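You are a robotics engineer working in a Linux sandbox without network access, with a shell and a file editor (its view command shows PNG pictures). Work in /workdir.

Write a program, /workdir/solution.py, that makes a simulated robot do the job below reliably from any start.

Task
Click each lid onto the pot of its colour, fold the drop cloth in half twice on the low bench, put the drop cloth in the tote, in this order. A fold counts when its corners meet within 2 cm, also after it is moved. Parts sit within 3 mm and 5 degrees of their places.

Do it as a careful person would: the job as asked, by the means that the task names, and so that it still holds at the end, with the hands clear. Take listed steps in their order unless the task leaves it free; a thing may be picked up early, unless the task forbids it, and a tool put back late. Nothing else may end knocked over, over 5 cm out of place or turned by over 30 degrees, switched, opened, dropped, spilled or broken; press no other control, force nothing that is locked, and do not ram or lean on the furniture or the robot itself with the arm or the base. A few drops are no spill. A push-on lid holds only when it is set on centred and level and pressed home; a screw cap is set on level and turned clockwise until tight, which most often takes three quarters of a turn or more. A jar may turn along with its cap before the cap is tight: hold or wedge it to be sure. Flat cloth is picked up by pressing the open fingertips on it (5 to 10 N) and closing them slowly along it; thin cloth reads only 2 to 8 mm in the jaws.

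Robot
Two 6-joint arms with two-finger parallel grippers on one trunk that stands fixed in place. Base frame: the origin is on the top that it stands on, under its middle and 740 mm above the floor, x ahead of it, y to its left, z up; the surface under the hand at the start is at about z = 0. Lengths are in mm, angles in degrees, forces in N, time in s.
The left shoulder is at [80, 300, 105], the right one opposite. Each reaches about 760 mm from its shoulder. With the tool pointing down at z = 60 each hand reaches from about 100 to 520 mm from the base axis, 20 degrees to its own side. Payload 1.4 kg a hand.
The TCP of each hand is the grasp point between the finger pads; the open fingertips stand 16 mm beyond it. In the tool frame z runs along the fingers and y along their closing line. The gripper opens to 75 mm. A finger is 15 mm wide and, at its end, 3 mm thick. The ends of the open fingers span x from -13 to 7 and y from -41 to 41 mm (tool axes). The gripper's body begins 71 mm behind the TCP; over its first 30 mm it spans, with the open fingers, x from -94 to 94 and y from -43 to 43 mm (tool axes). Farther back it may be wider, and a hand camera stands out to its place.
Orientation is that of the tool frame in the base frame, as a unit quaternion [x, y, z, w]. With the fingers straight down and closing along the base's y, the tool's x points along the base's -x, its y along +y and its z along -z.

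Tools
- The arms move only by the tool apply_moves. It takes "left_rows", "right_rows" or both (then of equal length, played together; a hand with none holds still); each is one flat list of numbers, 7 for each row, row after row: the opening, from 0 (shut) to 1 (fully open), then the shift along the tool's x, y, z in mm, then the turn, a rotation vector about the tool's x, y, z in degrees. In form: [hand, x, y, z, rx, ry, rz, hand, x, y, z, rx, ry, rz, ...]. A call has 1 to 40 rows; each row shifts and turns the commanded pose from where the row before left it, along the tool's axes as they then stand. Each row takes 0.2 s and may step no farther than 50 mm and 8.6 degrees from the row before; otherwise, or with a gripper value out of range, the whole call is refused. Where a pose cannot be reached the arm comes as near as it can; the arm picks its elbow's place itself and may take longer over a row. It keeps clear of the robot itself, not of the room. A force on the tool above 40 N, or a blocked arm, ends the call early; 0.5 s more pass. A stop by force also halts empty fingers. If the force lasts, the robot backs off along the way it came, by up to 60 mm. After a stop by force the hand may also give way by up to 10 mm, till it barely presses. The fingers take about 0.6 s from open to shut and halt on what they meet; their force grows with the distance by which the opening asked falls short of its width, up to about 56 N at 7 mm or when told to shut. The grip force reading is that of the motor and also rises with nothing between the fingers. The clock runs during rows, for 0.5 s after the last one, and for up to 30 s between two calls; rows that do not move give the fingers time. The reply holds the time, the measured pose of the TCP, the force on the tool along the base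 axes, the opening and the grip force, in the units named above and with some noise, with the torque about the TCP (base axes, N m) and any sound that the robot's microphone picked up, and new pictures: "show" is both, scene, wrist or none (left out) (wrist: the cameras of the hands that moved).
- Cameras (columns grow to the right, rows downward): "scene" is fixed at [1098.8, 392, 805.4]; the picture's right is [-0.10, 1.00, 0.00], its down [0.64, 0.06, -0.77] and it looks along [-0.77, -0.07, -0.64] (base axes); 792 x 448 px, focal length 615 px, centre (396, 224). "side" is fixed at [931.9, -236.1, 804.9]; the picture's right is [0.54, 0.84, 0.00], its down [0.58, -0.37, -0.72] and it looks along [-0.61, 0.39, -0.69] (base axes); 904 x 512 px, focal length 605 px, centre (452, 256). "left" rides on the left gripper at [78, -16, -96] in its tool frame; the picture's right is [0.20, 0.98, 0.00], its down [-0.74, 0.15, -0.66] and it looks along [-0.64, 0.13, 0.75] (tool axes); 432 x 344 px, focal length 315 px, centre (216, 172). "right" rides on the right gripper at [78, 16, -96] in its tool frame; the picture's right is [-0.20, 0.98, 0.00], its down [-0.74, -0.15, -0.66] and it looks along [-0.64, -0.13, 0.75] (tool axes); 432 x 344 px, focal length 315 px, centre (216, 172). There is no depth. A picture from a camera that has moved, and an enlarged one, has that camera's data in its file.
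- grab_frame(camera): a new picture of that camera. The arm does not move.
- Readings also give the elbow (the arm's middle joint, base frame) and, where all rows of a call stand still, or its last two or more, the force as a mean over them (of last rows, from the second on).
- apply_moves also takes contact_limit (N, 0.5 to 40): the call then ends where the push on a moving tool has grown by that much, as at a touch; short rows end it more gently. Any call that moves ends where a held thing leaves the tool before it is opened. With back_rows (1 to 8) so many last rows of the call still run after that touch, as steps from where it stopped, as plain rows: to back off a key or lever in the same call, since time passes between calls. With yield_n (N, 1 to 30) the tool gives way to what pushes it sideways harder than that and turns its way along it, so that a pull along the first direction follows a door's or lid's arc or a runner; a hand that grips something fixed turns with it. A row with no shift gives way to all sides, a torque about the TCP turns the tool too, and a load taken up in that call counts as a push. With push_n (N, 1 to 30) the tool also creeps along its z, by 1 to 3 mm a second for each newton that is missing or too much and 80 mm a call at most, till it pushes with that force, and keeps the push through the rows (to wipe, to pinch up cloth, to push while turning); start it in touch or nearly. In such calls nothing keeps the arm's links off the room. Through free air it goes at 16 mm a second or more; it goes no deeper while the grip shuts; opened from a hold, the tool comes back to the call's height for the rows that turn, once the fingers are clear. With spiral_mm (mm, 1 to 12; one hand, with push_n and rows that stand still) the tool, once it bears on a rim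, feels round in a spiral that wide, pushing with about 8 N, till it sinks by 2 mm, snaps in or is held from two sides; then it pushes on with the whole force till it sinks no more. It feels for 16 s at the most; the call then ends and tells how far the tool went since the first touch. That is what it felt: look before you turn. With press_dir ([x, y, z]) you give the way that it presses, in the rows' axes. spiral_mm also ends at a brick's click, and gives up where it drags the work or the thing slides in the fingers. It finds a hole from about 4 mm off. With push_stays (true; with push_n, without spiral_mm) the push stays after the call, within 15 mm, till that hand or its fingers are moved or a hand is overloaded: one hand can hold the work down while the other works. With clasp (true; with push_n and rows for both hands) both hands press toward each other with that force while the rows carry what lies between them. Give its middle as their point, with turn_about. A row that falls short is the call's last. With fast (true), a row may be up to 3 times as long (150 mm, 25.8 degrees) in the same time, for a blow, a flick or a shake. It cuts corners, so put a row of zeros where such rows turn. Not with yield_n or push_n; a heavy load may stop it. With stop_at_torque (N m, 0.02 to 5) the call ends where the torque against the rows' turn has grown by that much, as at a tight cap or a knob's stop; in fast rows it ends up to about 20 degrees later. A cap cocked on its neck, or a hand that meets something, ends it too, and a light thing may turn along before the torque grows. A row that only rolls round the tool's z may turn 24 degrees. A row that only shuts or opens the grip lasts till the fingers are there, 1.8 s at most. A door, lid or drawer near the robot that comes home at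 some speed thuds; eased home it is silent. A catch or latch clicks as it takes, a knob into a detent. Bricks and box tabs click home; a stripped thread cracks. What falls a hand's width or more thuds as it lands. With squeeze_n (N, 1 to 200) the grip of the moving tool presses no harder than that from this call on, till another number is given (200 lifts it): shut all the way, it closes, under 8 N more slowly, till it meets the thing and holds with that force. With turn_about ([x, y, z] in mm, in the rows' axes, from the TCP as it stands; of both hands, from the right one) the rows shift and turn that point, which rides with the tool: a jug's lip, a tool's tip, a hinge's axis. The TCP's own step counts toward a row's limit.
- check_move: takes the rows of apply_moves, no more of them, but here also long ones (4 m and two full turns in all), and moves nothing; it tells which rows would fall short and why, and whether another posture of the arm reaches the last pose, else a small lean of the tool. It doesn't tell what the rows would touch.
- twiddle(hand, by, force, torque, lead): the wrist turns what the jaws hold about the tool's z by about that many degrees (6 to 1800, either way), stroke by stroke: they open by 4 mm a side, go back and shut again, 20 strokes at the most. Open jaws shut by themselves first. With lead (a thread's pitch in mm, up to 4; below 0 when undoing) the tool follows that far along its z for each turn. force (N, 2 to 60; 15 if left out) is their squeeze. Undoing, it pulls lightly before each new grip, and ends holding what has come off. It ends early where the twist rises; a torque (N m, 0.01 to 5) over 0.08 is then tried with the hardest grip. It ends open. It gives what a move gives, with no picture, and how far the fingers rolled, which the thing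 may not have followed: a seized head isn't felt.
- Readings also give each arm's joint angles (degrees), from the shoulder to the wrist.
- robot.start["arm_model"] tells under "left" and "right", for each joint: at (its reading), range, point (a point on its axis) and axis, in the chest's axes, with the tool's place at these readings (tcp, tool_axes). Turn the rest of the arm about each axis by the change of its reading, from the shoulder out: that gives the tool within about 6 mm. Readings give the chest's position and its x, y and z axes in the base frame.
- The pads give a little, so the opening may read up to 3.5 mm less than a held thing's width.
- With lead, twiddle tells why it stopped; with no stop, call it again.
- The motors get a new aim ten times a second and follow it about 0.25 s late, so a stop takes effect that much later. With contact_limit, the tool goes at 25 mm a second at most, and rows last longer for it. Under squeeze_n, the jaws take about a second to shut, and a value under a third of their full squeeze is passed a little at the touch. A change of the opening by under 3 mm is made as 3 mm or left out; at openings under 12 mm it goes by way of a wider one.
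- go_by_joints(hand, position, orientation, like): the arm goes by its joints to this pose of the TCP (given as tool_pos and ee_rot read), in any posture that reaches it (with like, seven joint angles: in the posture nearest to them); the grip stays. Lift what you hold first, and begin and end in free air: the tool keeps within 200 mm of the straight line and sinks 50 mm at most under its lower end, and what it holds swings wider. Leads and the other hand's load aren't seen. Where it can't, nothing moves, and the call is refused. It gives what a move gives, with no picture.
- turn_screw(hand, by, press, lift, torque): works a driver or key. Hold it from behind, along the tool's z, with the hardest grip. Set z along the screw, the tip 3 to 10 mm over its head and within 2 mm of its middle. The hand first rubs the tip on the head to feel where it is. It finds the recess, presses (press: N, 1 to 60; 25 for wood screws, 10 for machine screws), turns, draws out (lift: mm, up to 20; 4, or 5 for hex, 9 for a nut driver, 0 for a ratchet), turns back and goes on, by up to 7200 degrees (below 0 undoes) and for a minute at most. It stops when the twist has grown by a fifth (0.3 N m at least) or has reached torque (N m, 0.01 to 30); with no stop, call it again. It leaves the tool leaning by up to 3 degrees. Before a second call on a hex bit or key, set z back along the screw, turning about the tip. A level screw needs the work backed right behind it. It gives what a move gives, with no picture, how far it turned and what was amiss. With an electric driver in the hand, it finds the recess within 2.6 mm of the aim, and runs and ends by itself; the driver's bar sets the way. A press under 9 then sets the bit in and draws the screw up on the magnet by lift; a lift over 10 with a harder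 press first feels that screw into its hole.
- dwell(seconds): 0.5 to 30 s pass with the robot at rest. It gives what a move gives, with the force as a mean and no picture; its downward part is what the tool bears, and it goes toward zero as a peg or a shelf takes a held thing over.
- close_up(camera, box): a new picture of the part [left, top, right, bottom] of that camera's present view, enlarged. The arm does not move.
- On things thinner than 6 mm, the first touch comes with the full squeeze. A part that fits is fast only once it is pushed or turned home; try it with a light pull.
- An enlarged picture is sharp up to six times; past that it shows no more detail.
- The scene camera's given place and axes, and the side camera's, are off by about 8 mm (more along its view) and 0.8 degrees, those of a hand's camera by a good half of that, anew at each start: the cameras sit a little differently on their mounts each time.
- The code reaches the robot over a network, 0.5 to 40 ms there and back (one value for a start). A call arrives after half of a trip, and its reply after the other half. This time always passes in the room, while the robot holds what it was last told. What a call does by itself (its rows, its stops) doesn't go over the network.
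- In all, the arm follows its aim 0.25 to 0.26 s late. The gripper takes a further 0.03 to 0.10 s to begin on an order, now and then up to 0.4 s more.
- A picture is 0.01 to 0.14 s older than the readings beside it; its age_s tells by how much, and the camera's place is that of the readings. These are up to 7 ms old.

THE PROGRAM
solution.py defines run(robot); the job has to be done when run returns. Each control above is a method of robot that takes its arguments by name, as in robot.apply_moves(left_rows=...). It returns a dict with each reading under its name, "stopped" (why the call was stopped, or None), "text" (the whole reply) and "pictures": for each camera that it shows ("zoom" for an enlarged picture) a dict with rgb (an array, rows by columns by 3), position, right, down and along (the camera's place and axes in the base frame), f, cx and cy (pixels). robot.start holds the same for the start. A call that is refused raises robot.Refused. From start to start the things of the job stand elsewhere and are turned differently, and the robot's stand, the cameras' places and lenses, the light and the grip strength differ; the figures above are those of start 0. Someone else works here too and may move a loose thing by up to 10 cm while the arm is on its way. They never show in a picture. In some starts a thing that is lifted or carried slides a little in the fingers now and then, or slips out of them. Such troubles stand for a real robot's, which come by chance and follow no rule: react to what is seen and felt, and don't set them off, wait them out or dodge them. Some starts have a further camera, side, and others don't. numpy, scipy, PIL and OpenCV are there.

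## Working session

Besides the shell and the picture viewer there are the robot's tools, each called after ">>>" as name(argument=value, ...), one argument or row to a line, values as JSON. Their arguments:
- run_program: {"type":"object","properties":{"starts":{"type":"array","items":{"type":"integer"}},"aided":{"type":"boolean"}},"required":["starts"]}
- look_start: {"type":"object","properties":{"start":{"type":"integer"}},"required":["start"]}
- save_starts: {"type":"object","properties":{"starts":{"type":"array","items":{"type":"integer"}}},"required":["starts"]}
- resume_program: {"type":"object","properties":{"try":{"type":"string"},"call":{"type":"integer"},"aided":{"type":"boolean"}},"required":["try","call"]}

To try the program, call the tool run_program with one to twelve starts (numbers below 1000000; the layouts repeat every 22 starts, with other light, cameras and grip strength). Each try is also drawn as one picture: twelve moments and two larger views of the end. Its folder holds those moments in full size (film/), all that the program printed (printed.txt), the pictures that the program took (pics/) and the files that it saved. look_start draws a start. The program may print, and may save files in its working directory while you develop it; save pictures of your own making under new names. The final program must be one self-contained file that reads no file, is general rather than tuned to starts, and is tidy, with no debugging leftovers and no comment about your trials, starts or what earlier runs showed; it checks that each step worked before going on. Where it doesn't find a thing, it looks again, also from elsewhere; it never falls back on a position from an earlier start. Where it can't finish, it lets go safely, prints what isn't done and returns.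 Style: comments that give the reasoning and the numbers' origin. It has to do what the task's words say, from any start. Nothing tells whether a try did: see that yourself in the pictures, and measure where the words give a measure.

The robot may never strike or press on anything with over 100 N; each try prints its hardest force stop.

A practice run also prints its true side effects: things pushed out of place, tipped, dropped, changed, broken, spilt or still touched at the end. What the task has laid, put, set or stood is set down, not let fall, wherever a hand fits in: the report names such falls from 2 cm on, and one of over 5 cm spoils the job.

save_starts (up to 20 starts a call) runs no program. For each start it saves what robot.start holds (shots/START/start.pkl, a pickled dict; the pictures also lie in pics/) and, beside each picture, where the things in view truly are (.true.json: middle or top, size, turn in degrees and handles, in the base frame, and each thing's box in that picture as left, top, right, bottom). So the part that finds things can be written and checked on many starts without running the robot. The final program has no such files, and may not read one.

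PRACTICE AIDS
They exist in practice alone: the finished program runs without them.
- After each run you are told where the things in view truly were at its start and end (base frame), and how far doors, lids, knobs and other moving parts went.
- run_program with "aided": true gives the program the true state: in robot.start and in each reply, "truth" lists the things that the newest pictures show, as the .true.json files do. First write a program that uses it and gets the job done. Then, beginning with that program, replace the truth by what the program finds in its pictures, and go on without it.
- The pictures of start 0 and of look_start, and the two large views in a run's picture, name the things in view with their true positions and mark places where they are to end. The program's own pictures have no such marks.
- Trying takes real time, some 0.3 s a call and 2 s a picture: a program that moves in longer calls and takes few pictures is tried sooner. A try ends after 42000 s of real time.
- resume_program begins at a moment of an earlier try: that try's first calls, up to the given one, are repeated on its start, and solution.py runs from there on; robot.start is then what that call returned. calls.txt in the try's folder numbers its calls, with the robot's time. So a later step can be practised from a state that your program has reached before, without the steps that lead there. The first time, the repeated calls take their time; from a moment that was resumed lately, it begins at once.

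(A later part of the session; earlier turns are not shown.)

```bash
cd /workdir; cat src/j_stow.py; sed -n 1,100p src/g_chart.py; tail -3 runs/123_start122/calls.txt | cut -c1-200; for s in 111 113 115 118 121 122 124 127 129 131; do echo $s $(wc -l < runs/123_start$s/calls.txt) $(ls runs/123_start$s/pics/*.png | wc -l); done
```

```text
# ----------------------------------------------------------------------------
# Stowing: only one arm reaches into the tote. Hung from one hand the layers would fan out,
# so the hand drags the cloth over the rim, where friction keeps them together. It leads the
# cloth by the corner where both folds meet: the rim would part the layers of an open edge.
# ----------------------------------------------------------------------------

# A packet is the frame of the folded cloth's middle. Its leading corner lies at -QUARTER.
QUARTER = np.array([WIDTH / 4, HALF_LONG / 2])
HITCH = 175.0  # dragged, the cloth turns like a trailer of this length
SWING = 72 * DEG  # pulled more sideways than this, it would fold over
# The fingertips' way from the tote's middle: toward its far wall, along it, and up. It enters at
# one end and swings the cloth round toward the other, till its long side lies along the tote's.
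# A lower hand would draw the tote along.
WAY_IN = np.array([(-150, -95, 105), (-60, -95, 115), (25, -85, 110)])
WAY_ROUND = np.array([(75, -48, 90), (96, 40, 70), (88, 116, 30)])
STOWED = (32, 32)  # where that leaves the cloth's middle


def trail(tip, tail, stops):
    """Where the cloth's tail is at each of the hand's next stops."""
    tails = []
    for stop in stops:
        for tip in np.linspace(tip, stop, 10):
            tail = tip + HITCH * unit(at_height(tail - tip, 0))
        tails.append(tail)
    return np.array(tails)


class Stower(Folder):
    def packet_of(self, lower):
        frame, width = self.frame_of(lower)
        return Frames(frame(-QUARTER[0], width / 2), frame.yaw, frame.side)

    @staticmethod
    def packet_corner(packet, side):
        """The leading corner (-1) or the open ones (1)."""
        return Corner(packet(*side * QUARTER), packet.yaw + packet.side * np.pi / 4 + np.pi * (side > 0))

    def tote_frame(self, side):
        """The tote's middle, with the way ahead to its far long wall."""
        ahead = self.tote.axes[:, 1] * np.sign(self.tote.axes[:, 1] @ (self.tote.place - self.middle))
        return Frames(at_height(self.tote.place, 0), heading(ahead), side)

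    # -- lining the cloth up with the tote --------------------------------------

    def find_packet(self, expected):
        """The folded cloth as the fixed cameras show it, about there."""
        self.among(self.drapes(50), lambda: self.park(square_round(expected.origin, 120, 60, 0)))
        charts = [self.chart(shot, expected.origin, 270, 2.5, 2 * LAYER)
                  for shot in self.fixed_shots(box_corners(expected.origin, [250, 250, 5]))]
        ahead, across, turned = grid(*[np.arange(-100, 101, 5)] * 2, np.arange(-81, 82, 3) * DEG)
        packets = Frames(expected(ahead, across), expected.yaw + turned, expected.side)
        pairs = [(QUARTER * (out + at * out[::-1]) - 9 * out, QUARTER * (out + at * out[::-1]) + 9 * out)
                 for out in RING[::12, :2] for at in np.linspace(-0.8, 0.8, 7)]
        fits = outline_fits(charts, packets, pairs)
        best = fits > fits.max() - 1
        note('packet', fits.max(), best.sum(), packets.origin[best].mean(0), packets.yaw[best].mean() / DEG, 'expected', expected.origin, expected.yaw / DEG)
        if fits.max() < 9:
            return expected
        return Frames(packets.origin[best].mean(0), packets.yaw[best].mean(), expected.side)

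    def shove(self, packet):
        """Slides and turns the cloth so that its leading corner points to the tote and is easy to take.
        Gives about where it lies then, or None if it is better left alone."""
        x, y, share = grid(*[np.arange(-200, 201, 25)] * 2, np.array([0, 0.5, 0.75, 1]))
        shifts = np.c_[x, y, 0 * x]
        middles, entry = packet.origin + shifts, self.tote_frame(packet.side)(*WAY_IN[1])
        off = wrap(heading(entry - middles) - heading(packet(*-QUARTER) - packet.origin))
        corners = self.packet_corner(Frames(middles, packet.yaw + share * off, packet.side), -1)
        moved, reach = shifts.any(1) | (share > 0), norm((middles - self.near.base)[:, :2])
        cost = (self.strain_at_bench(self.stower, hitch(1).place(corners), corners.inward + np.pi / 2,
                                     15, True, 41, alone=True)[0] / 2
                + shortfall(self.room(middles, 30), norm(QUARTER) + 25, 0) / 4
                + np.abs((1 - share) * off) / (12 * DEG) + norm(shifts) / 40
                + moved * (3 + shortfall(reach, 270, 0) / 10 + shortfall(-reach, -430, -2000) / 10))
        note('room', cost[~moved], cost.min(), shifts[cost.argmin()], share[cost.argmin()], off[cost.argmin()] / DEG)
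        self.set_jaws({self.near: 55})
        for k in np.argsort(cost)[:60]:
            if not moved[k]:
                break
            if self.slide(self.near, packet.origin + LAYER * UP, shifts[k], 12, cloth=self.drapes(35),
                          twist=share[k] * off[k]):
                see(self, 'shoved')
                # Unless both fingertips bear alike, the cloth lags behind their turn.
                return Frames(middles[k], packet.yaw + 0.7 * share[k] * off[k], packet.side)
        return None

    def line_up(self, packet):
        packet = self.find_packet(packet)
        for _ in range(3):
            shoved = self.shove(packet)
            if not shoved:
                break
            packet = self.find_packet(shoved)
        return packet

    def way_to_tote(self, tip, tail, tote):
        """The hand's stops, round the cloth till that trails behind it, and on over the rim."""
        stops = [at_height(tip, 15)]
        for goal in WAY_IN:
            while tote.measure(stops[-1])[0] < goal[0] - 25 and len(stops) < 30:
                pull = heading(stops[-1] - tail)
                swing = np.clip(wrap(heading(tote(*goal) - stops[-1]) - pull), -SWING, SWING)
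                tip = stops[-1] + 50 * along(pull + swing)
                tail = tip + HITCH * unit(at_height(tail - tip, 0))
                stops.append(at_height(tip, np.clip(150 - self.from_tote(tip), 28, goal[2])))
        return np.array(stops)

    def leading_side(self, corner, tote):
        """The side from which to nip this corner, so that the way winds the wrist up less."""
        tail = corner.place + HITCH * along(corner.inward)
        stops = self.way_to_tote(corner.place, tail, tote)
        rolls = heading(trail(corner.place, tail, stops) - stops) - heading(stops - self.stower.base)
        return min((-1, 1), key=lambda side: np.abs(wrap(rolls + side * np.pi / 2)).max())

    # -- over the rim -----------------------------------------------------------

    def drag(self, arm, stops, tail):
        """Leads the cloth through these stops. The hand turns along with the cloth, whose tail
        is at first in this place. Gives where it is then."""
        postures = [arm.q]
        for stop, tail in zip(stops, trail(arm.tip, tail, stops)):
            postures.append(self.upright(arm, stop, heading(tail - stop) + arm.hold.yaw, postures[-1]))
        note('clear', self.clearance(arm, through(postures, 12), touch=30).min())
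        if not self.follow({arm: through(postures, 12)}, 90, rest=1):
            raise Trouble(f"the cloth was not carried through: {self.stop}")
        see(self, 'stow')
        return tail

    def cloth_on_rim(self):
        """How long a part of the tote's rim shows its colour to no fixed camera."""
        tote, middle = self.tote, Tote.HALF - Tote.WALL / 2
        turning = np.array([(1, 1), (-1, 1), (-1, -1), (1, -1), (1, 1)]) * middle
        rim = tote.place + np.c_[through(turning, 25), np.full(100, Tote.HEIGHT)] @ tote.axes.T
        seen, blue = np.zeros((2, 100), bool)
        for shot in self.fixed_shots(box_corners(tote.place + 30 * UP, [220, 200, 30])):
            keep(self, shot, 'rim')
            near = rim[:, None] + np.vstack([4 * RING[::12], 9 * RING[::12], -8 * UP])
            seen |= shot.sees(rim)
            blue |= shot.sees(rim) & (shot.sample(shot.scores["blue"], near).max(1) > 0.4)
        note('rim', seen.sum(), np.flatnonzero(seen & ~blue))
        return (seen & ~blue).mean() * 4 * middle.sum()

    def stow(self, lower):
        """Puts the folded cloth in the tote, and sees that its corners still meet. Gives what is amiss."""
        self.look_for_tote()
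        arm, packet = self.stower, self.line_up(self.find_packet(self.packet_of(lower)))
        corner, tote = self.packet_corner(packet, -1), self.tote_frame(packet.side)
        corner = self.take_stack(arm, corner, hitch(self.leading_side(corner, tote)), spread=20)
        see(self, 'scooped')
        tail = arm.tip + HITCH * along(corner.inward)
        stops = self.way_to_tote(arm.tip, tail, tote)
        note('way', np.array(stops).round().tolist())
        tail = self.drag(arm, stops, tail)
        self.find_tote(self.tote.place)
        tail = self.drag(arm, self.tote_frame(packet.side)(*WAY_ROUND.T), tail)
        # Raising the hand draws the cloth's tail in.
        for up in (130, 170):
            if self.cloth_on_rim() <= 25:
                break
            self.drag(arm, [at_height(arm.tip, up), arm.tip], tail)
        self.lift_off([arm])
        self.stowed = True
        self.carry({arm: [at_height(arm.tip - 30 * unit(at_height(arm.tip - arm.base, 0)), 130)]})
        save(self, 'in', packet=packet)
        self.look_for_tote()
        see(self, 'stowed')
        tote = self.tote_frame(packet.side)
        stack = self.measure_stack(arm, self.packet_corner(Frames(tote(*STOWED), tote.yaw + np.pi, tote.side), 1), 4)
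        note('tote gap', stack.gap, 'spread', spread_of(stack.rest), (stack.known @ turn(2, stack.inward))[:, :2].round().astype(int).tolist())
        meet = self.match_stack(arm, stack)[1]
        self.look_for_tote()
        see(self, 'end')
        if self.cloth_on_rim() > 25:
            self.begin_anew("the cloth hangs over the tote's rim")
            return ["the cloth hangs over the tote's rim"]
        return [] if meet else ["the cloth's corners are not seen to meet"]


# ----------------------------------------------------------------------------
# Seeing the cloth on the bench
# ----------------------------------------------------------------------------

HEM = 9.0  # a dark stitch line runs this far inside each edge


def spread_of(places):
    return norm(places[:, None] - places).max(initial=0)


def middle_of(places):
    """Halfway between the two places that lie farthest apart."""
    return places[list(divmod(norm(places[:, None] - places).argmax(), len(places)))].mean(0)


def shift_onto(few, many, guess):
    """The shift that lays a few corners on their like among many, if there is one near this guess."""
    shifts = (many[:, None] - few).reshape(-1, 3)
    misses = [norm((few + shift)[:, None] - many).min(1).mean() + norm(shift - guess) / 2 for shift in shifts]
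    return shifts[np.argmin(misses)] if min(misses, default=np.inf) < 9 else guess


class Corner:
    """A corner of the cloth's outline; inward is the heading of its bisector. So much of each
    edge as blunt tells is missing next to the apex, where the tip is tucked under."""

    def __init__(self, place, inward, blunt=0.0):
        self.place, self.inward, self.blunt = at_height(place, 1.0), inward, blunt
        self.angle = 90 * DEG
        self.straight = 0.0  # the share of the worse edge that lies on a line
        self.hems = np.zeros(2)  # how dark the stitch lines are, right and left
        # In a stack, the ways from the apex to the corners of the top layer, of all that show
        # and of those that were covered. A lone corner lies 2 mm inside its outline's apex.
        self.top = None
        self.tips = self.under = 2 * along(inward)[None]
        self.tuck = 0.0  # how far inside the meeting of its edges the top layer's bent tip lies
        self.height = 1.0  # at which a slanting view has to chart the top layer

    def edge(self, side):
        """The way along the right (-1) or left (1) edge, and the way out over it."""
        way = self.inward + side * self.angle / 2
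        return along(way), along(way + side * np.pi / 2)

    @property
    def edges(self):
        return np.array([self.edge(side)[0] for side in (-1, 1)])

    def outermost(self, ways):
        return ways[(ways @ along(self.inward)).argmin()]

    @property
    def top_tip(self):
        return self.tips.mean(0) if self.top is None else self.top + self.tuck * along(self.inward)

    @property
    def lower_tips(self):
        return self.tips if self.top is None or self.tuck > 9 else self.tips[norm(self.tips - self.top) > 5]

    @property
    def known(self):
        return np.vstack([self.under, self.top_tip, self.tips])

    @property
    def pair(self):
        """The lower and the top corner in a stack of two. A covered one lies inside the top layer's
        edges; the place where it was last seen is no surer than the aim, so both count."""
        top = self.top_tip
        jut = ((top - self.tips) @ self.edges.T).max(1)
        covered = top + np.clip(0.7 * (self.under[0] - top) @ self.edges.T, 0, 15) @ self.edges
        return np.array([self.tips[jut.argmax()] if jut.max() > 2.5 else covered, top])

    def add_unseen(self):
        """An edge of the outline that runs well outside all corners that show belongs to another one.
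        A layer that is merely skew by 10 degrees stands out by about 5 mm."""
        shown = self.tips if self.top is None else np.vstack([self.tips, self.top])
        short = (shown @ self.edges.T).min(0)
        if short.max() > 8:
            self.tips = np.vstack([self.tips, self.outermost(shown) - np.maximum(short - 1.5, 0) @ self.edges])

    def cover(self, ways):
        """Notes the ways to covered corners; they cannot lie outside the outline."""
        self.under = np.maximum(ways @ self.edges.T, (self.tips @ self.edges.T).min(0, initial=0)) @ self.edges

    @property
    def rest(self):
        """The known corners but for the top layer's."""
        return np.vstack([self.under, self.lower_tips])

    @property
    def gap(self):
        """How far the top layer's corner lies from the farthest of the others."""
        return np.inf if self.top is None else norm(self.known - self.top_tip).max()

    @property
    def square(self):
        return abs(self.angle - 90 * DEG) < 14 * DEG and self.straight > 0.6

2102 3548.2 s apply_moves
2103 3551.8 s apply_moves
2104 3552.5 s apply_moves
111 964 217
113 807 194
115 914 217
118 1231 262
121 1322 302
122 2104 846
124 640 168
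127 1195 263
129 990 231
131 1125 223
```

```bash
cd /workdir; grep -c . /tmp/mock1.txt; grep -n "Traceback\|TROUBLE\|Error\|103_start3" /tmp/mock1.txt | cut -c1-160 | head; sed -n '/def measure_stack/,/def fold_again/p' src/i_fold.py | sed -n 1,175p | cut -c1-150; ls -l --time-style=full-iso runs/123_start124/ | cut -c30-120; tail -1 runs/123_start124/calls.txt
```

```text
199
    def measure_stack(self, arm, corner, layers):
        """A stack's corner as seen from above, with its top layer's if that shows."""
        self.set_jaws({arm: JAW})
        for distance, reach in ((220, 45), (340, 110), (220, 45)):
            shot = self.look_at(arm, corner.place + 20 * along(corner.inward), corner.inward,
                                self.drapes(35), distance, plumb=True)
            seen = shot and self.chart(shot, corner.place, reach + 80).stack(corner, reach)
            corner = seen or corner
            if seen and distance < 300 and shot.shows(seen.place + self.floor + 12 * RING[::6]).all():
                shot = self.enlarge(shot, box_corners(corner.place + 35 * along(corner.inward), [70, 70, 5]))
                chart = self.chart(shot, corner.place, 110, 0.5, layers * LAYER - 1)
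                corner = chart.stack(corner, 15) or corner
                chart.read_layers(corner)
                if self.stowed:
                    corner.add_unseen()  # against blue the outline is sure
                corner.under, corner.height = corner.under[:0], 2 + 1.3 * layers
                see(self, 'measured %s' % (None if corner.top is None else corner.top @ turn(2, corner.inward)), arm, corner, False)
                return corner
        return Corner(corner.place, corner.inward)

    def look_over(self, arm, lower, layers, single=True):
        """Measures what has just been laid on the lower corner. The hand still stands about as it
        did when it saw that one, so its camera tells where the covered corners lie. Beside a
        single new layer, the lower tips that still show tell it better."""
        chart = self.chart(self.hand_shot(arm), lower.place, 100, 0.6, LAYER)
        seen = chart.stack(lower, 40) or Corner(lower.place, lower.inward)
        see(self, 'over %s' % ((seen.place - lower.place) @ turn(2, lower.inward)), arm, lower, False)
        stack = self.measure_stack(arm, seen, layers)
        shift = seen.place - lower.place + chart.shift_of_tips(seen, stack.tips)
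        stack.cover(lower.under - (shift_onto(stack.lower_tips, lower.tips, shift) if single else shift))
        note('gap', arm.name, stack.gap, 'spread', spread_of(stack.rest), 'tuck', stack.tuck, 'known', (stack.known @ turn(2, stack.inward))[:, :2].ro
        return stack

    def begin_anew(self, why, arm=None, stack=None):
        """Gives up an attempt that has gone badly, if there is time for another. Hung by the top
        corner of a stack, the cloth opens out soonest."""
        note('ANEW', why)
        if self.time_left > ATTEMPT:
            if stack:
                self.take_top(arm, stack)
                arm.hold.neat, arm.hold.fit = True, arm is self.near
                if self.stowed:
                    self.hoist(arm)
            raise Trouble(why)

    def fold_once(self):
        """Gives the two pairs of open corners."""
        if self.stowed:
            self.take_out()
        frame = self.plan_fold()
        for _ in range(3):
            self.take_short_edge()
            save(self, 'short')
            if self.tucks > 1:
                # Each hold curls that corner further, so it is better kept in hand and laid down on top.
                self.tucks = 1
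                lower = self.double_over(frame, WIDTH, self.strain_of_both_folds)
            else:
                lower = self.double_over(frame, WIDTH, self.strain_at_edge, both_ways=True)
                if lower:
                    lower = self.double_over(frame, self.change_ends(lower), self.strain_of_both_folds)
                    self.tucks = 0 if lower else self.tucks + 1
            if lower:
                return self.match_corners(lower)
        raise Trouble("the cloth's lower edge does not lie flat")

    def match_corners(self, lower):
        """Lays the held corners on these, and checks that they meet."""
        far, near = self.far, self.near
        # A lower tip that is tucked under may or may not stay so.
        shifts = {arm: self.beside(lower[arm], aim) + lower[arm].under[0] / 2
                  for arm, aim in ((far, AIM_FAR), (near, AIM_NEAR))}
        lower = self.lower_onto(lower, 2, shifts, drawn=True)
        self.let_go(self.arms, 45)
        self.pat({arm: Corner(corner.place + shifts[arm] / 2, corner.inward) for arm, corner in lower.items()})
        stacks = {arm: self.look_over(arm, lower[arm], 2) for arm in self.arms}
        see(self, 'patted')
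        self.among(self.drapes(50), lambda: self.park(stacks[far].place[None], [far]))
        note('pairs', [spread_of(stacks[arm].pair) for arm in (near, far)])
        if spread_of(stacks[near].pair) > SPREAD_ALLOWED or spread_of(stacks[far].pair) > SPREAD_ALLOWED + 6:
            self.begin_anew("the first fold's corners do not meet", near, stacks[near])
        save(self, 'once', lower=stacks)
        return stacks

    # -- the second fold ------------------------------------------------------

    def upright(self, arm, tip, yaw, last, beside=None, fence=None):
        """The posture for the fingertips at this place and about this yaw that tilts the hand
        least, and keeps off the other arm's posture or behind a fence."""
        off, tilt, way = grid(np.arange(-45, 46, 15), np.arange(0, 61, 6), np.arange(0, 360, 20))
        tools = (from_rotvec(np.cross(along(way * DEG), UP) * tilt[:, None] * DEG)
                 @ tool_axes(yaw + off * DEG))
        # Out of reach, the hand stays short of the place.
        for short in (0, 15, 30, 45, 60):
            q = arm.for_tip(tip - short * unit(at_height(tip - arm.base, 0)), tools)
            cost = (np.abs(off) / 5 + tilt / 8 + shortfall(arm.room_in_joints(q) / DEG, 14, 5) / 2
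                    + np.nan_to_num(norm(q - last)) / (30 * DEG))
            if fence is not None:
                cost += shortfall(norm(fence) - self.bulge(arm, tools, fence, 10), 90, 40) / 8
            good = np.isfinite(cost)
            q, cost = q[good], cost[good]
            if good.any():
                cost += shortfall(self.clearance(arm, q, 30, touch=30), 20, 5) / 3
                if beside is not None:
                    cost += shortfall(self.gap_between(arm, q, beside), 35, 5) / 3
            if np.isfinite(cost).any():
                return q[cost.argmin()]
        raise Trouble(f"the {arm.name} hand finds no room over the cloth")

    def turn_over(self, side, stops, speed=100):
        """Takes the held side through its stops: the far and the near hand's places, and how much
        of the turn is done. A nip stays untwisted if its hand makes a quarter turn on the way."""
        far, near = self.far, self.near
        postures = {arm: [arm.q] for arm in (far, near)}
        for far_tip, near_tip, turned in stops:
            yaws = {arm: self.inward(arm, side) + 2 * turned * (side.yaw - self.inward(arm, side))
                    - side.side * np.pi / 2 for arm in postures}
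            postures[far].append(self.upright(far, far_tip, yaws[far], postures[far][-1],
                                              fence=near_tip - far_tip))
            postures[near].append(self.upright(near, near_tip, yaws[near], postures[near][-1],
                                               beside=postures[far][-1]))
        paths = {arm: through(postures[arm], 10) for arm in postures}
        note('turn', stops[-1], 'gap', self.gap_between(far, paths[far], paths[near]).min(), [np.arccos(-a.forward(paths[a][9::10])[1][:, 2, 2]) / DEG
        if not self.follow(paths, speed, rest=1):
            raise Trouble(f"the cloth was not carried through: {self.stop}")

    def turn_side(self, side, stops):
        """The same for stops that are given from the side's frame."""
        self.turn_over(side, [(side(ahead, inset, up), side(ahead, HALF_LONG - inset, up), turned)
                              for ahead, inset, up, turned in stops])

    def take_side(self, side, stack):
        """Nips the far side's two corners: the open ones first, since the other pinch draws at
        the cloth and could part them. Gives the side's frame as seen."""
        far, near, pinch = self.far, self.near, nip(2, -side.side)
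        corners = {arm: self.corner_of(arm, side, HALF_LONG) for arm in self.arms}
        between = nip(2, -side.side, stack.pair.mean(0) - 2.5 * along(stack.inward))
        seen = self.take_stack(near, corners[near], between, whole=True, spread=15)
        corners[far].place += seen.place - corners[near].place
        corners[near], place = seen, pinch.place(corners[far])
        tool = self.plan_touch(far, place, corners[far].inward + pinch.yaw, spread=25,
                               opening=pinch.opening, alone=True)
        aside = self.upright(near, between.place(seen) + 14 * UP, yaw_of(near.pose[1]), near.q,
                             beside=far.for_tip(place + 20 * UP, tool))
        self.follow({near: joint_line(near.q, aside)}, 80)
        # At the fold the layers are joined, so a level pinch of the top one farther in will do too.
        pinch = replace(pinch, tries=((0, 0), (2, 4), (-4, 18), (-1, -2), (-3, 26)))
        corners[far] = self.take_stack(far, corners[far], pinch, spread=25)
        side, width = self.frame_of(corners)
        return Frames(side(0, (width - HALF_LONG) / 2), side.yaw, side.side)

    def find_stacks(self, side):
        """The hands creep down their arc while their cameras find the lower side's corners."""
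        edge, found = Frames(side(DRAGGED), side.yaw + np.pi, -side.side), {}
        for stop in ARC_DOWN:
            self.turn_side(Frames(edge.origin, side.yaw, side.side), [stop])
            for arm in self.arms:
                expected = self.corner_of(arm, edge, HALF_LONG)
                seen = self.chart(self.hand_shot(arm), expected.place, 110, 1.0).stack(expected, 45)
                if seen:
                    found[arm] = seen
            if found:
                edge.origin = edge.origin + np.mean([
                    corner.place - self.corner_of(arm, edge, HALF_LONG).place for arm, corner in found.items()], 0)
            see(self, 'creep')
        return {arm: found.get(arm) or self.corner_of(arm, edge, HALF_LONG) for arm in self.arms}

    def fold_again(self, stacks):

151 1970-01-01 00:00:00.000000000 +0000 calls.txt
096 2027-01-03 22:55:57.508734607 +0000 film
317 1970-01-01 00:00:00.000000000 +0000 film.png
288 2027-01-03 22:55:30.866044839 +0000 pics
  6 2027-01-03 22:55:30.940735800 +0000 printed.txt
845 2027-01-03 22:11:28.672184577 +0000 solution.py
640 1075.8 s close_up
```

```bash
cd /workdir; cat dev/pl.py | head -40; cat dev/kept.py | head -40; ls runs/123_start122/pics | grep -n "81[0-3]_" ; ls runs/123_start122/pics | head -12; ls shots | tr '\n' ' '; grep -n "def chart" -A14 src/*.py | cut -c1-150; grep -n "lid_side" src/*.py | cut -c1-170; grep -n "PATIENCE\|^ATTEMPT" src/*.py | cut -c1-170
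```

```text
# planners on saved states
import sys,pickle,glob,time,numpy as np
import lib
np.set_printoptions(precision=0,suppress=True,linewidth=170)
def state(pat,kind,name='state'):
    class U(pickle.Unpickler):
        def persistent_load(s,n): return None if n=='robot' else getattr(lib,n)
    d=U(open(glob.glob('/workdir/runs/%s/%s.pkl'%(pat,name))[0],'rb')).load()
    m=kind.__new__(kind);m.__dict__.update(d);m.__dict__.setdefault('lid_side',np.array([0,-1.,0]));m.things=m.bodies
    return m
if __name__=='__main__':
  for st in (1,5,11,15,16,18,31):
    m=state('035_start%d'%st,lib.Spreader);print(st,m.board_pose[0],m.middle,m.near.name);t=time.time()
    for f in (lambda:m.plan_tail(m.near,m.far,530),lambda:m.plan_tail(m.far,m.near,560),m.plan_flaps):
        try: f()
        except lib.Trouble as e: print(e)
    print(time.time()-t)
import sys,glob,pickle,numpy as np,cv2
sys.path.insert(0,'/workdir/dev')
import lib
from cam import sheet
np.set_printoptions(precision=1,suppress=True,linewidth=170)
def shots(pat):
    out=[]
    for f in sorted(glob.glob('/workdir/runs/'+pat+'*/kept.pkl')):
        h=open(f,'rb')
        while True:
            try: d=pickle.load(h)
            except EOFError: break
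            s=lib.Shot.__new__(lib.Shot);s.__dict__.update(d);s.size=np.array(s.rgb.shape[1::-1])
            s.hidden=np.unpackbits(d['hidden'])[:s.size.prod()].reshape(s.rgb.shape[:2]);s.name=f.split('/')[-2].replace('_start','/')+':%d'%s.call
            out.append(s)
    return out
def label(im,t): cv2.putText(im,t,(3,12),0,.42,(255,0,255),1);return im
921:1811_left.json
922:1811_left.png
1505:810_zoom.json
1506:810_zoom.png
1507:811_zoom.json
1508:811_zoom.png
1509:812_zoom.json
1510:812_zoom.png
000_left.json
000_left.png
000_right.json
000_right.png
000_scene.json
000_scene.png
000_side.json
000_side.png
003_scene.json
003_scene.png
004_side.json
004_side.png
0 1 10 11 12 13 14 15 16 17 18 19 2 20 21 22 23 24 25 26 27 28 29 3 30 31 32 33 34 35 36 37 38 39 4 5 6 7 8 9 src/h_spread.py:165:    def chart(self, shot, centre, half=150, step=1.25, z=1.0):
src/h_spread.py-166-        keep(self, shot)
src/h_spread.py-167-        return Chart(shot, at_height(centre, 0), half, self.room, step, z + self.floor[2], self.stowed)
src/h_spread.py-168-
src/h_spread.py-169-    def drapes(self, height):
src/h_spread.py-170-        return [Layer(height)] + [Drape(arm.tip) for arm in self.arms if arm.hold]
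src/h_spread.py-171-
src/h_spread.py-172-    # -- taking hold and letting go -------------------------------------------
src/h_spread.py-173-
src/h_spread.py-174-    def with_room(self, pinch, corner):
src/h_spread.py-175-        """The pinch, set farther in if a fingertip has no room beside the corner."""
src/h_spread.py-176-        deeper, tool = np.arange(0, 34, 3), tool_axes(corner.inward + pinch.yaw)
src/h_spread.py-177-        places = pinch.place(corner) + np.outer(deeper, along(corner.inward))
src/h_spread.py-178-        return pinch.altered(0, deeper[(self.room_for_fingers(places, tool, pinch.opening) > 14).argmax()])
src/h_spread.py-179-
--
src/i_fold.py:181:    def chart_below(self, arm, corner, half, jutting):
src/i_fold.py-182-        """The view of a corner from a hand that holds cloth inward of it, jutting out of the jaws."""
src/i_fold.py-183-        chart = self.chart(self.hand_shot(arm), corner.place, half, 0.9)
src/i_fold.py-184-        chart.hide(arm.tip - jutting * along(corner.inward), along(corner.inward))
src/i_fold.py-185-        return chart
src/i_fold.py-186-
src/i_fold.py-187-    def leaves_layer(self, arm, corner):
src/i_fold.py-188-        """Raises a pinch, inward so that it draws at nothing, and tells whether cloth still lies there."""
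src/i_fold.py-189-        inward = along(corner.inward)
src/i_fold.py-190-        self.carry({arm: [arm.tip + 30 * UP + 45 * inward]}, speed=80)
src/i_fold.py-191-        chart = self.chart_below(arm, corner, 70, 28)
src/i_fold.py-192-        offsets = chart.places - corner.place
src/i_fold.py-193-        wedge = offsets @ inward > np.abs(offsets @ np.cross(UP, inward)) - 8
src/i_fold.py-194-        note('behind', chart.cloth[wedge].sum() * chart.step ** 2, 'of', chart.seen[wedge].sum())
src/i_fold.py-195-        see(self, 'raised', arm, corner, False)
src/d_survey.py:149:        self.board, self.lid_side = None, np.zeros(3)  # about its middle; from pots to lids
src/d_survey.py:372:            self.lid_side = unit(np.median([lid.place for lid in self.lids.values()], 0)
src/d_survey.py:384:        return places.mean(0) + 36 * np.sign(across @ self.lid_side) * across, heading(row)
src/e_lids.py:275:        across = along(row + np.pi / 2) * np.sign(along(row + np.pi / 2) @ self.lid_side)
src/f_hands.py:89:            return np.minimum((points - middle) @ across * np.sign(across @ self.lid_side), self.from_front(points))
src/h_spread.py:405:        middle = self.board_pose[0] + 80 * at_height(self.lid_side, 0)
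src/b_motion.py:9:PATIENCE, REAL_PATIENCE = 12000.0, 40000.0
src/b_motion.py:55:        return min(PATIENCE, REAL_PATIENCE * clock / (time.monotonic() - self.began + 1)) - clock
src/i_fold.py:29:ATTEMPT = 1500.0  # s from the heap to the tote, with a setback or two
```

```bash
cd /workdir/dev; ls ../runs/*_start{12,34,56,78,100}/lids.pkl 2>/dev/null; cat > bh.py <<'E'
import os;os.environ['QUIET']='1'
from rm import *
from pl import state
import glob
run=sorted(f for s in (12,34,56,78,100) for f in glob.glob('/workdir/runs/*_start%d/lids.pkl'%s))[-1].split('/')[-2]
m=state(run,lib.Stower,'lids');print(run,m.board_pose,m.lid_side)
lib.note=lambda *a:print(*a)
m.astray=True;middle=m.board_pose[0]+80*lib.at_height(m.lid_side,0)
def fixed(st):
    return sorted(int(f.split('/')[-1].split('_')[0]) for f in glob.glob('/workdir/runs/123_start%d/pics/*_zoom.json'%st) if json.load(open(f))['position'][2]>600)
ims=[]
for name,shots in (('heap',[shot(122,811),shot(122,812)]),('heap one camera',[shot(122,811)]),('start',[shot(122,0,'scene'),shot(122,0,'side')]),('start one camera',[shot(122,0,'scene')])):
    charts=[m.chart(s,middle,200,3,25) for s in shots]
    cloth=sum(2*c.cloth-c.seen for c in charts)>0
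    d=cv2.distanceTransform(np.pad(cloth,1).astype(np.uint8),cv2.DIST_L2,3)[1:-1,1:-1]
    p=charts[0].places.reshape(-1,3)[d.argmax()];print(name,d.max()*3,p)
    im=shots[0].rgb.copy();cv2.circle(im,tuple(map(int,shots[0].pixel(p))),5,(255,0,0),-1);ims.append(label(cv2.resize(im,(600,400)),name))
sheet(ims,2,'/workdir/view/a.png')
E
timeout 50 python3 bh.py 2>&1 | tail -8 | cut -c1-200; grep -n "Traceback\|TROUBLE\|Error\|103_start3" /tmp/mock1.txt | cut -c1-160 | head; tail -2 /tmp/mock1.txt | cut -c1-160; pgrep -f mock.py
```

```text
../runs/084_start12/lids.pkl
../runs/085_start12/lids.pkl
../runs/104_start34/lids.pkl
../runs/117_start78/lids.pkl
117_start78 (array([ 413., -133.,    0.]), np.float64(3.1403536713191884)) [-0. -1. -0.]
heap 29.5137 [ 465. -170.   37.]
heap one camera 27.512402 [ 411. -224.   37.]
start 27.512402 [ 540. -194.   37.]
start one camera 25.785 [ 537. -194.   37.]
316:TROUBLE the cloth's corners do not meet 
shake left [109, 109]
shake right [109, 109]
```

```bash
cd /workdir; sed -n '/def match_stack/,$p' src/i_fold.py | cut -c1-150; sed -n 15,32p src/i_fold.py | cut -c1-150; grep -n "def shows" -A6 src/*.py | cut -c1-150; sed -n '/def hoist/,/^    def [a-z_]*(self).*:$/p' src/h_spread.py | head -20; grep -n "self.floor\|self.stowed" src/*.py | cut -c1-160
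```

```text
    def match_stack(self, arm, stack):
        """Moves the upper ones of the four open corners till all meet. Gives the stack, and whether they do."""
        # On the bench, and while moves are left, some room is kept for the errors still to come.
        for spare in (0, 0, 0, 0) if self.stowed else (1.5, 1.5, 1, 0, 0, 0):
            loose = spread_of(stack.rest) > SPREAD_ALLOWED - spare
            if not loose and stack.gap < GAP_ALLOWED - spare:
                break
            # An outermost corner that is far from the two lowest is the third layer's.
            third = loose and not self.stowed and norm(stack.under[:2] - stack.outermost(stack.tips)).min() > 7
            note('match', 'loose', loose, 'third', third, 'gap', stack.gap)
            if not third and (stack.gap < GAP_ALLOWED - spare or spread_of(stack.rest) > SPREAD_ALLOWED + 8):
                break
            try:
                stack = self.lay_top_again(arm, stack, single=not third)
            except Trouble:
                if arm.hold:
                    raise
                break
            see(self, 'squared')
        # The measure is good to about 5 mm. So a near miss on the bench still gets its second look in
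        # the tote, and the fewer attempts are left, the less is lost by keeping one.
        excess = max(spread_of(stack.rest) - SPREAD_ALLOWED, stack.gap - GAP_ALLOWED)
        note('excess', excess, 'time left', self.time_left)
        if excess > 3 * (not self.stowed) + max(0, 5 - self.time_left / ATTEMPT):
            self.begin_anew("the cloth's corners do not meet", arm, stack)
        return stack, excess < 0

    def lift_off(self, arms):
        """Opens the jaws just enough for the cloth to drop out, and draws the hands straight up."""
        self.set_jaws({arm: 20 for arm in arms}, 2)
        for arm in arms:
            arm.hold = None
            arm.wish = arm.pose[1]
        self.carry({arm: [arm.tip + 45 * UP] for arm in arms}, speed=80)
        self.set_jaws({arm: 45 for arm in arms})
DRAGGED = 190.0
# The hands' stops, as ahead, in from the side's ends, up and the share of their turn: from where
# the far side lay, and then from the near one. The arc keeps the cloth taut, or it would crease
# short of its middle. The side itself stays slack, or its hem would stay flopped over.
SIDE_WAY = ((35, 30, 45, 0), (0, 30, 110, 0.1), (-30, 30, 190, 0.25))
ARC_OVER = ((-155, 30, 150, 0.45), (-105, 30, 125, 0.65))
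ARC_DOWN = ((-80, 30, 98, 0.85), (-58, 28, 64, 1), (-42, 22, 40, 1))
# How far in and across the hands aim off the lower corners, to make up for how cloth drops. The first
# fold's far corner is also kept 10 mm back, since the second fold rolls it out by about twice that.
AIM_NEAR, AIM_FAR, AIM_AGAIN = (-6, 5), (8, -4), (2, -5.5)
CREEP = (0, 2.5)  # half of what the upper layers slide on their way into the tote
# The corners have to meet within 20 mm. For the top one the stack's height takes some of that.
SPREAD_ALLOWED, GAP_ALLOWED = 18.0, 16.0
TWO_LAYERS, ONE_LAYER = 1.65, 1.95  # in the jaws, two hardly ever read less and one seldom more
ATTEMPT = 1500.0  # s from the heap to the tote, with a setback or two


def outline_fits(charts, frames, pairs):
src/a_core.py:127:    def shows(self, points, border=2):
src/a_core.py-128-        u = self.pixel(points)
src/a_core.py-129-        return np.all((u > border) & (u < self.size - 1 - border), -1)
src/a_core.py-130-
src/a_core.py-131-    def box_round(self, points):
src/a_core.py-132-        """Left, top, right and bottom of the part of the picture that shows these points, or None."""
src/a_core.py-133-        pixels = self.pixel(points)
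    def hoist(self, arm):
        """Straight up and then a little toward the arm, the cloth does not draw the tote along."""
        self.stowed = False
        nearer = arm.tip - 40 * unit(at_height(arm.tip - arm.base, 0))
        self.carry({arm: [at_height(arm.tip, 300), at_height(nearer, 500)]})

    def find_end(self, chart, near, inward, reach):
        """The cloth's end that points against this heading: a flat corner, or just its tip."""
        places = cloth_places([chart])
        places = places[norm(places - near) < reach + 35]
        if len(places) * chart.step ** 2 < 300:
            return None
        tip = outermost(places, -along(inward))
        flat = [c for c in chart.corners(tip.place, 100, inward, 96 * DEG) if c.flat]
        return min(flat, key=lambda corner: norm(corner.place - tip.place), default=tip)

    def look_for_end(self, arm, expected, reach):
        """Follows the cloth's end with the camera, till it is in the middle of the view."""
        self.set_jaws({arm: JAW})
        end, place = None, expected.place
src/f_hands.py:70:        return (Tote.FLOOR * self.stowed + BOARD_TOP * self.astray) * UP
src/f_hands.py:83:        if self.stowed:
src/h_spread.py:167:        return Chart(shot, at_height(centre, 0), half, self.room, step, z + self.floor[2], self.stowed)
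src/h_spread.py:206:        place, tool = pinch.place(corner) + self.floor, pinch.tilted(tool, corner)
src/h_spread.py:395:        self.stowed = True
src/h_spread.py:401:            self.stowed = False
src/h_spread.py:419:        self.stowed = False
src/i_fold.py:205:            if seen and norm(seen.place - corner.place) < 25 and (seen.hemmed or not self.stowed):
src/i_fold.py:208:            if self.stowed or sure and not seen:
src/i_fold.py:328:            return {arm: c.place + shifts[arm] + turn(2, c.inward) @ arm.hold.inset + (up + layers) * UP + self.floor
src/i_fold.py:346:            self.carry({arm: [c.place + self.floor + inset * along(c.inward) + up * UP for inset, up in stops]
src/i_fold.py:369:            if seen and distance < 300 and shot.shows(seen.place + self.floor + 12 * RING[::6]).all():
src/i_fold.py:374:                if self.stowed:
src/i_fold.py:402:                if self.stowed:
src/i_fold.py:408:        if self.stowed:
src/i_fold.py:564:            self.carry({near: [corner.place + self.beside(corner, AIM_AGAIN) + self.floor
src/i_fold.py:578:        inward, apex, back = along(stack.inward), stack.place + self.floor, 90 if single else 58
src/i_fold.py:614:        for spare in (0, 0, 0, 0) if self.stowed else (1.5, 1.5, 1, 0, 0, 0):
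src/i_fold.py:619:            third = loose and not self.stowed and norm(stack.under[:2] - stack.outermost(stack.tips)).min() > 7
src/i_fold.py:634:        if excess > 3 * (not self.stowed) + max(0, 5 - self.time_left / ATTEMPT):
src/j_stow.py:165:        self.stowed = True
```

View /workdir/view/a.png

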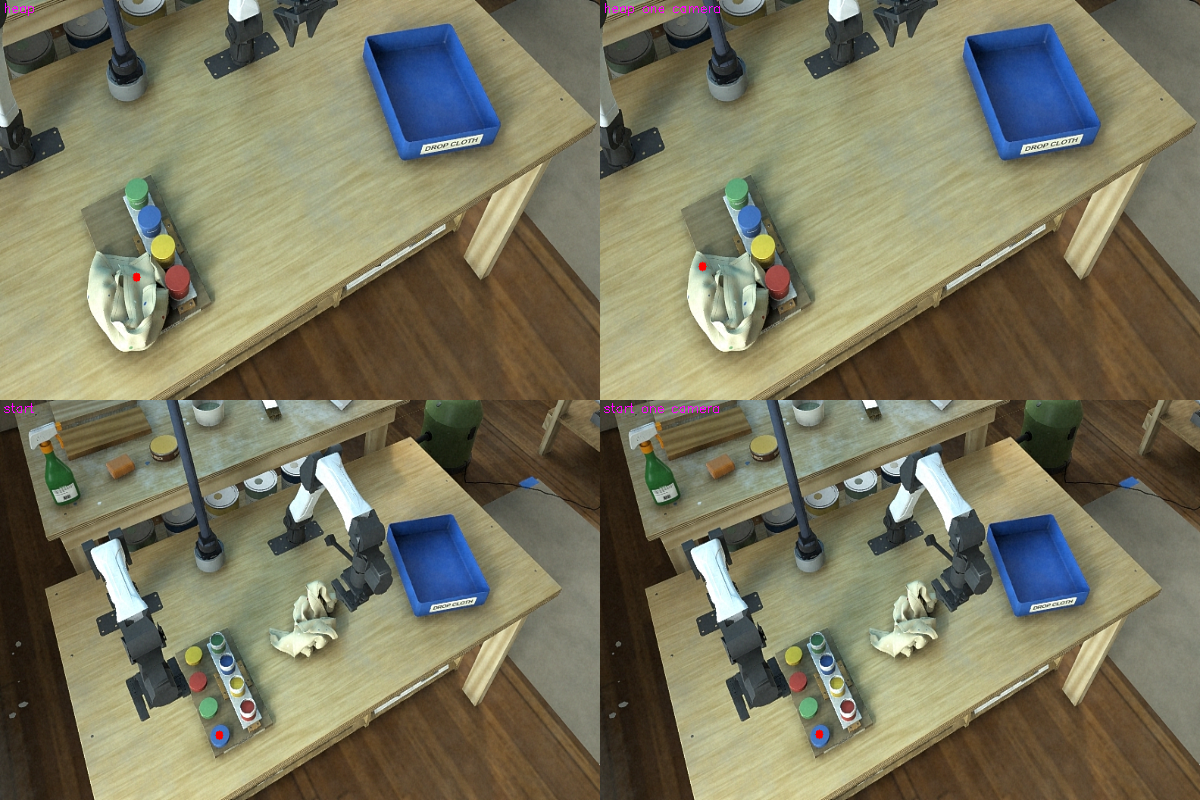

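```bash
cd /workdir; sed -n 108,160p src/g_chart.py | cut -c1-150
```

```text
        return self.hemmed and 55 < self.angle / DEG < 117 and self.straight > 0.25

    @property
    def likely(self):
        """Worth a closer look; from afar the stitches are faint."""
        return self.flat or self.square and (self.hems.min() > 0.005 or self.hems.max() > 0.02)


class Chart:
    """A square of the bench as seen from above, drawn from one picture."""

    def __init__(self, shot, centre, half, room, step=1.0, z=1.0, on_blue=False):
        self.shot, self.step = shot, step
        count = len(np.arange(-half, half + 1, step))
        self.places = square_round(centre, half, step, z).reshape(count, count, 3)
        # Things up to the pots' and the tote's height may stand in the line of sight.
        way = shot.place - self.places
        self.seen = shot.sees(self.places)
        for up in (0,) if on_blue else (0, 30, 62):
            self.seen &= room(self.places + way * up / way[..., 2:]) > (-Tote.WALL if on_blue else 4)
        blur = max(0.6, 0.5 * step / shot.mm_per_pixel(centre))
        rgb = cv2.GaussianBlur(shot.rgb.astype(np.float32), (0, 0), blur)
        red, self.light, blue = (np.log(shot.sample(rgb[..., c], self.places) + 6) for c in range(3))
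        # Cloth that faces up is about 0.25 paler than the wood. The weight of red is the one
        # at which the warm sun and its shadows cancel.
        self.pale = blue - 0.75 * red
        self.pale -= self.level_of_wood()
        if on_blue:
            # Even in deep shade the tote is over twice as blue as it is red.
            self.pale = np.clip(0.11 + 0.4 * (0.7 - blue + red), 0, 0.25)
        self.bare = self.seen  # where an outline on the bench can be told
        self.cloth = self.paler_than(0)

    def paler_than(self, wood):
        return np.clip((self.pale - wood - 0.05) / 0.12, 0, 1) * self.bare

    def level_of_wood(self):
        """A plane through the commonest low values; sheen and lens shade tilt it."""
        if self.seen.sum() < 200:
            return 0.0
        offsets = (self.places - self.places.mean((0, 1)))[..., :2] / 100
        terms = np.dstack([offsets, np.ones(self.seen.shape)])
        level = np.percentile(self.pale[self.seen], 30)
        for _ in range(5):
            wood = self.seen & (np.abs(self.pale - level) < 0.08)
            a = terms[wood]
            level = terms @ np.linalg.solve(a.T @ a + np.diag([0.03, 0.03, 1e-6]) * (len(a) + 1),
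                                            a.T @ self.pale[wood])
        return level

    def hide(self, place, way):
        """Leaves out the outline of cloth that hangs from this place and runs this way."""
        passing = self.places + (self.shot.place - self.places) * place[2] / self.shot.place[2]
```

```bash
cd /workdir; python3 - <<'E'
p='src/h_spread.py';s=open(p).read()
a="""        depth = cv2.distanceTransform(np.pad(cloth, 1).astype(np.uint8), cv2.DIST_L2, 3)[1:-1, 1:-1]
"""
b="""        # The shade in its folds, up to about 20 mm wide, does not look pale.
        cloth = cv2.morphologyEx(cloth.astype(np.uint8), cv2.MORPH_CLOSE, np.ones((7, 7), np.uint8))
        depth = cv2.distanceTransform(np.pad(cloth, 1), cv2.DIST_L2, 3)[1:-1, 1:-1]
"""
assert s.count(a)==1;s=s.replace(a,b)
a="for shot in shots], 32)";assert s.count(a)==1;s=s.replace(a,"for shot in shots], 38)")
open(p,'w').write(s)
E
python3 build.py; cp solution.py /tmp/solution_new.py; cp bak/solution_final_123.py solution.py
cd dev; sed '/^for run in sys.argv/,$d' mock.py > mock3.py; cat >> mock3.py <<'E'
def fresh():
    m=state('117_start78',lib.Stower,'lids');m.robot=Fake(m)
    for a in m.arms: a.aim=a.reading.copy();a.lead[:]=0;a.wound=np.zeros(6);a.push=np.zeros(3)
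    m.began=time.monotonic();return m
lib.note=lambda *a:print(*a) if a[0]=='middle' else None
_ch=Stower.chart
for where in ('nowhere','board','tote'):
    m=fresh()
    def chart(s,*a,**k):
        c=_ch(s,*a,**k)
        if where=='board' and s.astray or where=='tote' and s.stowed:
            p=np.array([480,-205.]) if s.astray else s.tote.place[:2]
            c.cloth=(norm(c.places[...,:2]-p)<60)*c.seen*1.0
        return c
    Stower.chart=chart
    try: m.take_elsewhere();print(where,'held',[(a.name,a.tip) for a in m.arms if a.hold],m.stowed,m.astray)
    except Trouble as e: print(where,'Trouble:',e,m.stowed,m.astray)
E
(timeout 70 python3 -u mock3.py > /tmp/mock3.txt 2>&1 &); timeout 50 python3 bh.py 2>&1 | tail -4 | cut -c1-200; while pgrep -f "python3 -u mock3" >/dev/null; do sleep 1; [ $((++n)) -gt 45 ] && break; grep -q '^tote\|Error' /tmp/mock3.txt && break; done; tail -15 /tmp/mock3.txt | cut -c1-200
```

```text
heap 29.5137 [ 465. -170.   37.]
heap one camera 27.512402 [ 411. -224.   37.]
start 27.512402 [ 540. -194.   37.]
start one camera 25.785 [ 537. -194.   37.]
middle 111.35582 [386. 665.   5.]
nowhere held [('left', array([360., 634., 500.]))] False False
middle 111.35582 [386. 665.   5.]
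board held [('left', array([360., 634., 500.]))] False False
middle 57.300003 [395. 650.   5.]
tote held [('left', array([368., 620., 500.]))] False False
```

```bash
cd /workdir/dev; python3 - <<'E'
s=open('bh.py').read()
i=s.index("    cloth=sum(")
s=s[:i]+"""    print(name,end=': ');m.approach=lambda *a,**k:[None];m.close_on=lambda *a:True
    try: m.take_middle(m.right,charts,38);print('   taken')
    except lib.Trouble: print('   left')
"""
s=s.replace("('start',[","('lids on',[shot(122,n) for n in fixed(122) if 250<n<700][:2]),('start',[")
open('bh.py','w').write(s)
s=open('mock3.py').read()
s=s.replace("        if where=='board' and","        if s.stowed: c.cloth=c.cloth*0\n        if where=='board' and")
open('mock3.py','w').write(s)
E
(timeout 40 python3 -u mock3.py > /tmp/mock3.txt 2>&1) & timeout 40 python3 bh.py 2>&1 | tail -10 | cut -c1-200; wait; tail -15 /tmp/mock3.txt | cut -c1-200
```

```text
heap: middle 57.510605 [ 456. -215.   37.]
   taken
heap one camera: middle 65.895004 [ 474. -206.   37.]
   taken
lids on: middle 0.0 [ 213. -413.   37.]
   left
start: middle 27.512402 [ 540. -194.   37.]
   left
start one camera: middle 37.245 [ 321. -329.   37.]
   left
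middle 0.0 [206. 461.   5.]
middle 22.92 [ 534. -182.   37.]
nowhere Trouble: no end of the cloth is to be had False False
middle 0.0 [206. 461.   5.]
middle 57.300003 [ 480. -206.   37.]
board held [('right', array([ 439., -214.,  500.]))] False False
middle 57.300003 [395. 650.   5.]
tote held [('left', array([368., 620., 500.]))] False False
```

```bash
cd /workdir; sed -i 's/for shot in shots\], 38)/for shot in shots], 45)/; s/# A heap shows at about half its height, and is wider than a lid\./# A heap shows at about half its height, and is about twice as wide as a lid./' src/h_spread.py
python3 build.py && python3 -W error -c "import solution; print('imports', solution.PATIENCE, solution.REAL_PATIENCE)"
echo "leftovers:"; grep -nE '\b(note|keep|see|save)\(|truth|pickle|traceback|\bopen\(|imwrite|imread|TODO|start ?[0-9]|\bruns?\b [0-9]|trial' solution.py | cut -c1-150
echo "prints:"; grep -n 'print(' solution.py | cut -c1-120; grep -nE '^(import|from) ' solution.py; python3 -m pyflakes solution.py 2>&1 | head -5
python3 - <<'E'
import ast,builtins,re
src=open('/workdir/solution.py').read();t=ast.parse(src)
bound={n.id for n in ast.walk(t) if isinstance(n,ast.Name) and not isinstance(n.ctx,ast.Load)}|{n.name for n in ast.walk(t) if isinstance(n,(ast.FunctionDef,ast.ClassDef,ast.ExceptHandler))}|{n.arg for n in ast.walk(t) if isinstance(n,ast.arg)}|{(n.asname or n.name) for n in ast.walk(t) if isinstance(n,ast.alias)}|set(dir(builtins))
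print('undefined',{n.id for n in ast.walk(t) if isinstance(n,ast.Name)}-bound)
print('unused',[n.name for n in ast.walk(t) if isinstance(n,ast.FunctionDef) and len(re.findall(r'\b'+n.name+r'\b',src))<2 and not n.name.startswith('__')])
E
echo "mock reached tote check:"; grep -n "tote gap\|Traceback" /tmp/mock1.txt | cut -c1-120; cp solution.py bak/solution_final_124.py; cp -r src bak/src_124; sed -n 1,22p solution.py
```

```text
imports 12000.0 40000.0
leftovers:
prints:
3856:    print("Not done: " + "; ".join(undone) if undone else "Done.")
1:import itertools
2:import time
3:from contextlib import suppress
4:from dataclasses import dataclass, replace
5:from functools import cached_property, lru_cache
7:import cv2
8:import numpy as np
9:from scipy.ndimage import binary_fill_holes, map_coordinates, maximum_filter1d
10:from scipy.spatial.transform import Rotation
python3.13: No module named pyflakes
undefined set()
unused []
mock reached tote check:
279:tote gap 30.0 spread 0.0 [[30, 0], [0, 0], [0, 0]]
import itertools
import time
from contextlib import suppress
from dataclasses import dataclass, replace
from functools import cached_property, lru_cache

import cv2
import numpy as np
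from scipy.ndimage import binary_fill_holes, map_coordinates, maximum_filter1d
from scipy.spatial.transform import Rotation

# ----------------------------------------------------------------------------
# Geometry (mm and radians; base frame, the bench top is z = 0)
# ----------------------------------------------------------------------------

DEG = np.pi / 180
UP = np.array([0.0, 0.0, 1.0])
DOWN = np.diag([-1.0, 1.0, -1.0])  # tool axes: fingers down, closing along y


class Trouble(Exception):
    """A step has not worked; the text says why."""
```

```bash
cd /workdir; printf 'def run(robot):\n    print("clock check")\n' > solution.py
```

```text
(no output)
```

>>> resume_program(
  try="121_start89",
  call=1,
)

```text
start 89: the program ran to its end; ended at 2 s after 0 calls; force stops 0; side effects: none; picture: runs/125_start89/film.png
truly, at the start (base frame, mm): pot lid middle [505.0, -539.0, 19.0], turned 90.0 degrees; pot lid middle [585.0, -539.0, 19.0], turned 90.0 degrees; pot lid middle [345.0, -539.0, 19.0], turned 90.0 degrees; pot lid middle [425.0, -539.0, 19.0], turned 90.0 degrees; drop cloth middle [443.0, -222.0, 27.0], its own corners [[358.0, -126.0, 1.0], [416.0, -224.0, 1.0], [367.0, -324.0, 6.0], [522.0, -225.0, 1.0]], 15% lying open; low bench top [300.0, -120.0, 0.0], turned 90.0 degrees; tote top [486.0, 257.0, 4.0], turned 76.0 degrees; tote middle [486.0, 257.0, 30.0], turned 76.0 degrees; paint pot board middle [465.0, -485.0, 9.0], turned 90.0 degrees; paint pot strip middle [465.0, -449.0, 33.0], turned 90.0 degrees; small spray bottle middle [-240.0, -700.0, 272.0], turned -90.0 degrees
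truly, at the end (base frame, mm): pot lid middle [505.0, -539.0, 19.0], turned 90.0 degrees; pot lid middle [585.0, -539.0, 19.0], turned 90.0 degrees; pot lid middle [345.0, -539.0, 19.0], turned 90.0 degrees; pot lid middle [425.0, -539.0, 19.0], turned 90.0 degrees; drop cloth middle [443.0, -222.0, 27.0], its own corners [[358.0, -126.0, 1.0], [416.0, -224.0, 1.0], [367.0, -324.0, 6.0], [522.0, -225.0, 1.0]], 15% lying open; low bench top [300.0, -120.0, 0.0], turned 90.0 degrees; tote top [486.0, 257.0, 4.0], turned 76.0 degrees; tote middle [486.0, 257.0, 30.0], turned 76.0 degrees; paint pot board middle [465.0, -485.0, 9.0], turned 90.0 degrees; paint pot strip middle [465.0, -449.0, 33.0], turned 90.0 degrees; small spray bottle middle [-240.0, -700.0, 272.0], turned -90.0 degrees
clock check
```

```bash
cd /workdir; cp bak/solution_final_124.py solution.py; python3 -c "import solution; print(solution.run, solution.REAL_PATIENCE)"; wc -l solution.py
```

```text
<function run at 0x7fe9f0512e80> 40000.0
3856 solution.py
```

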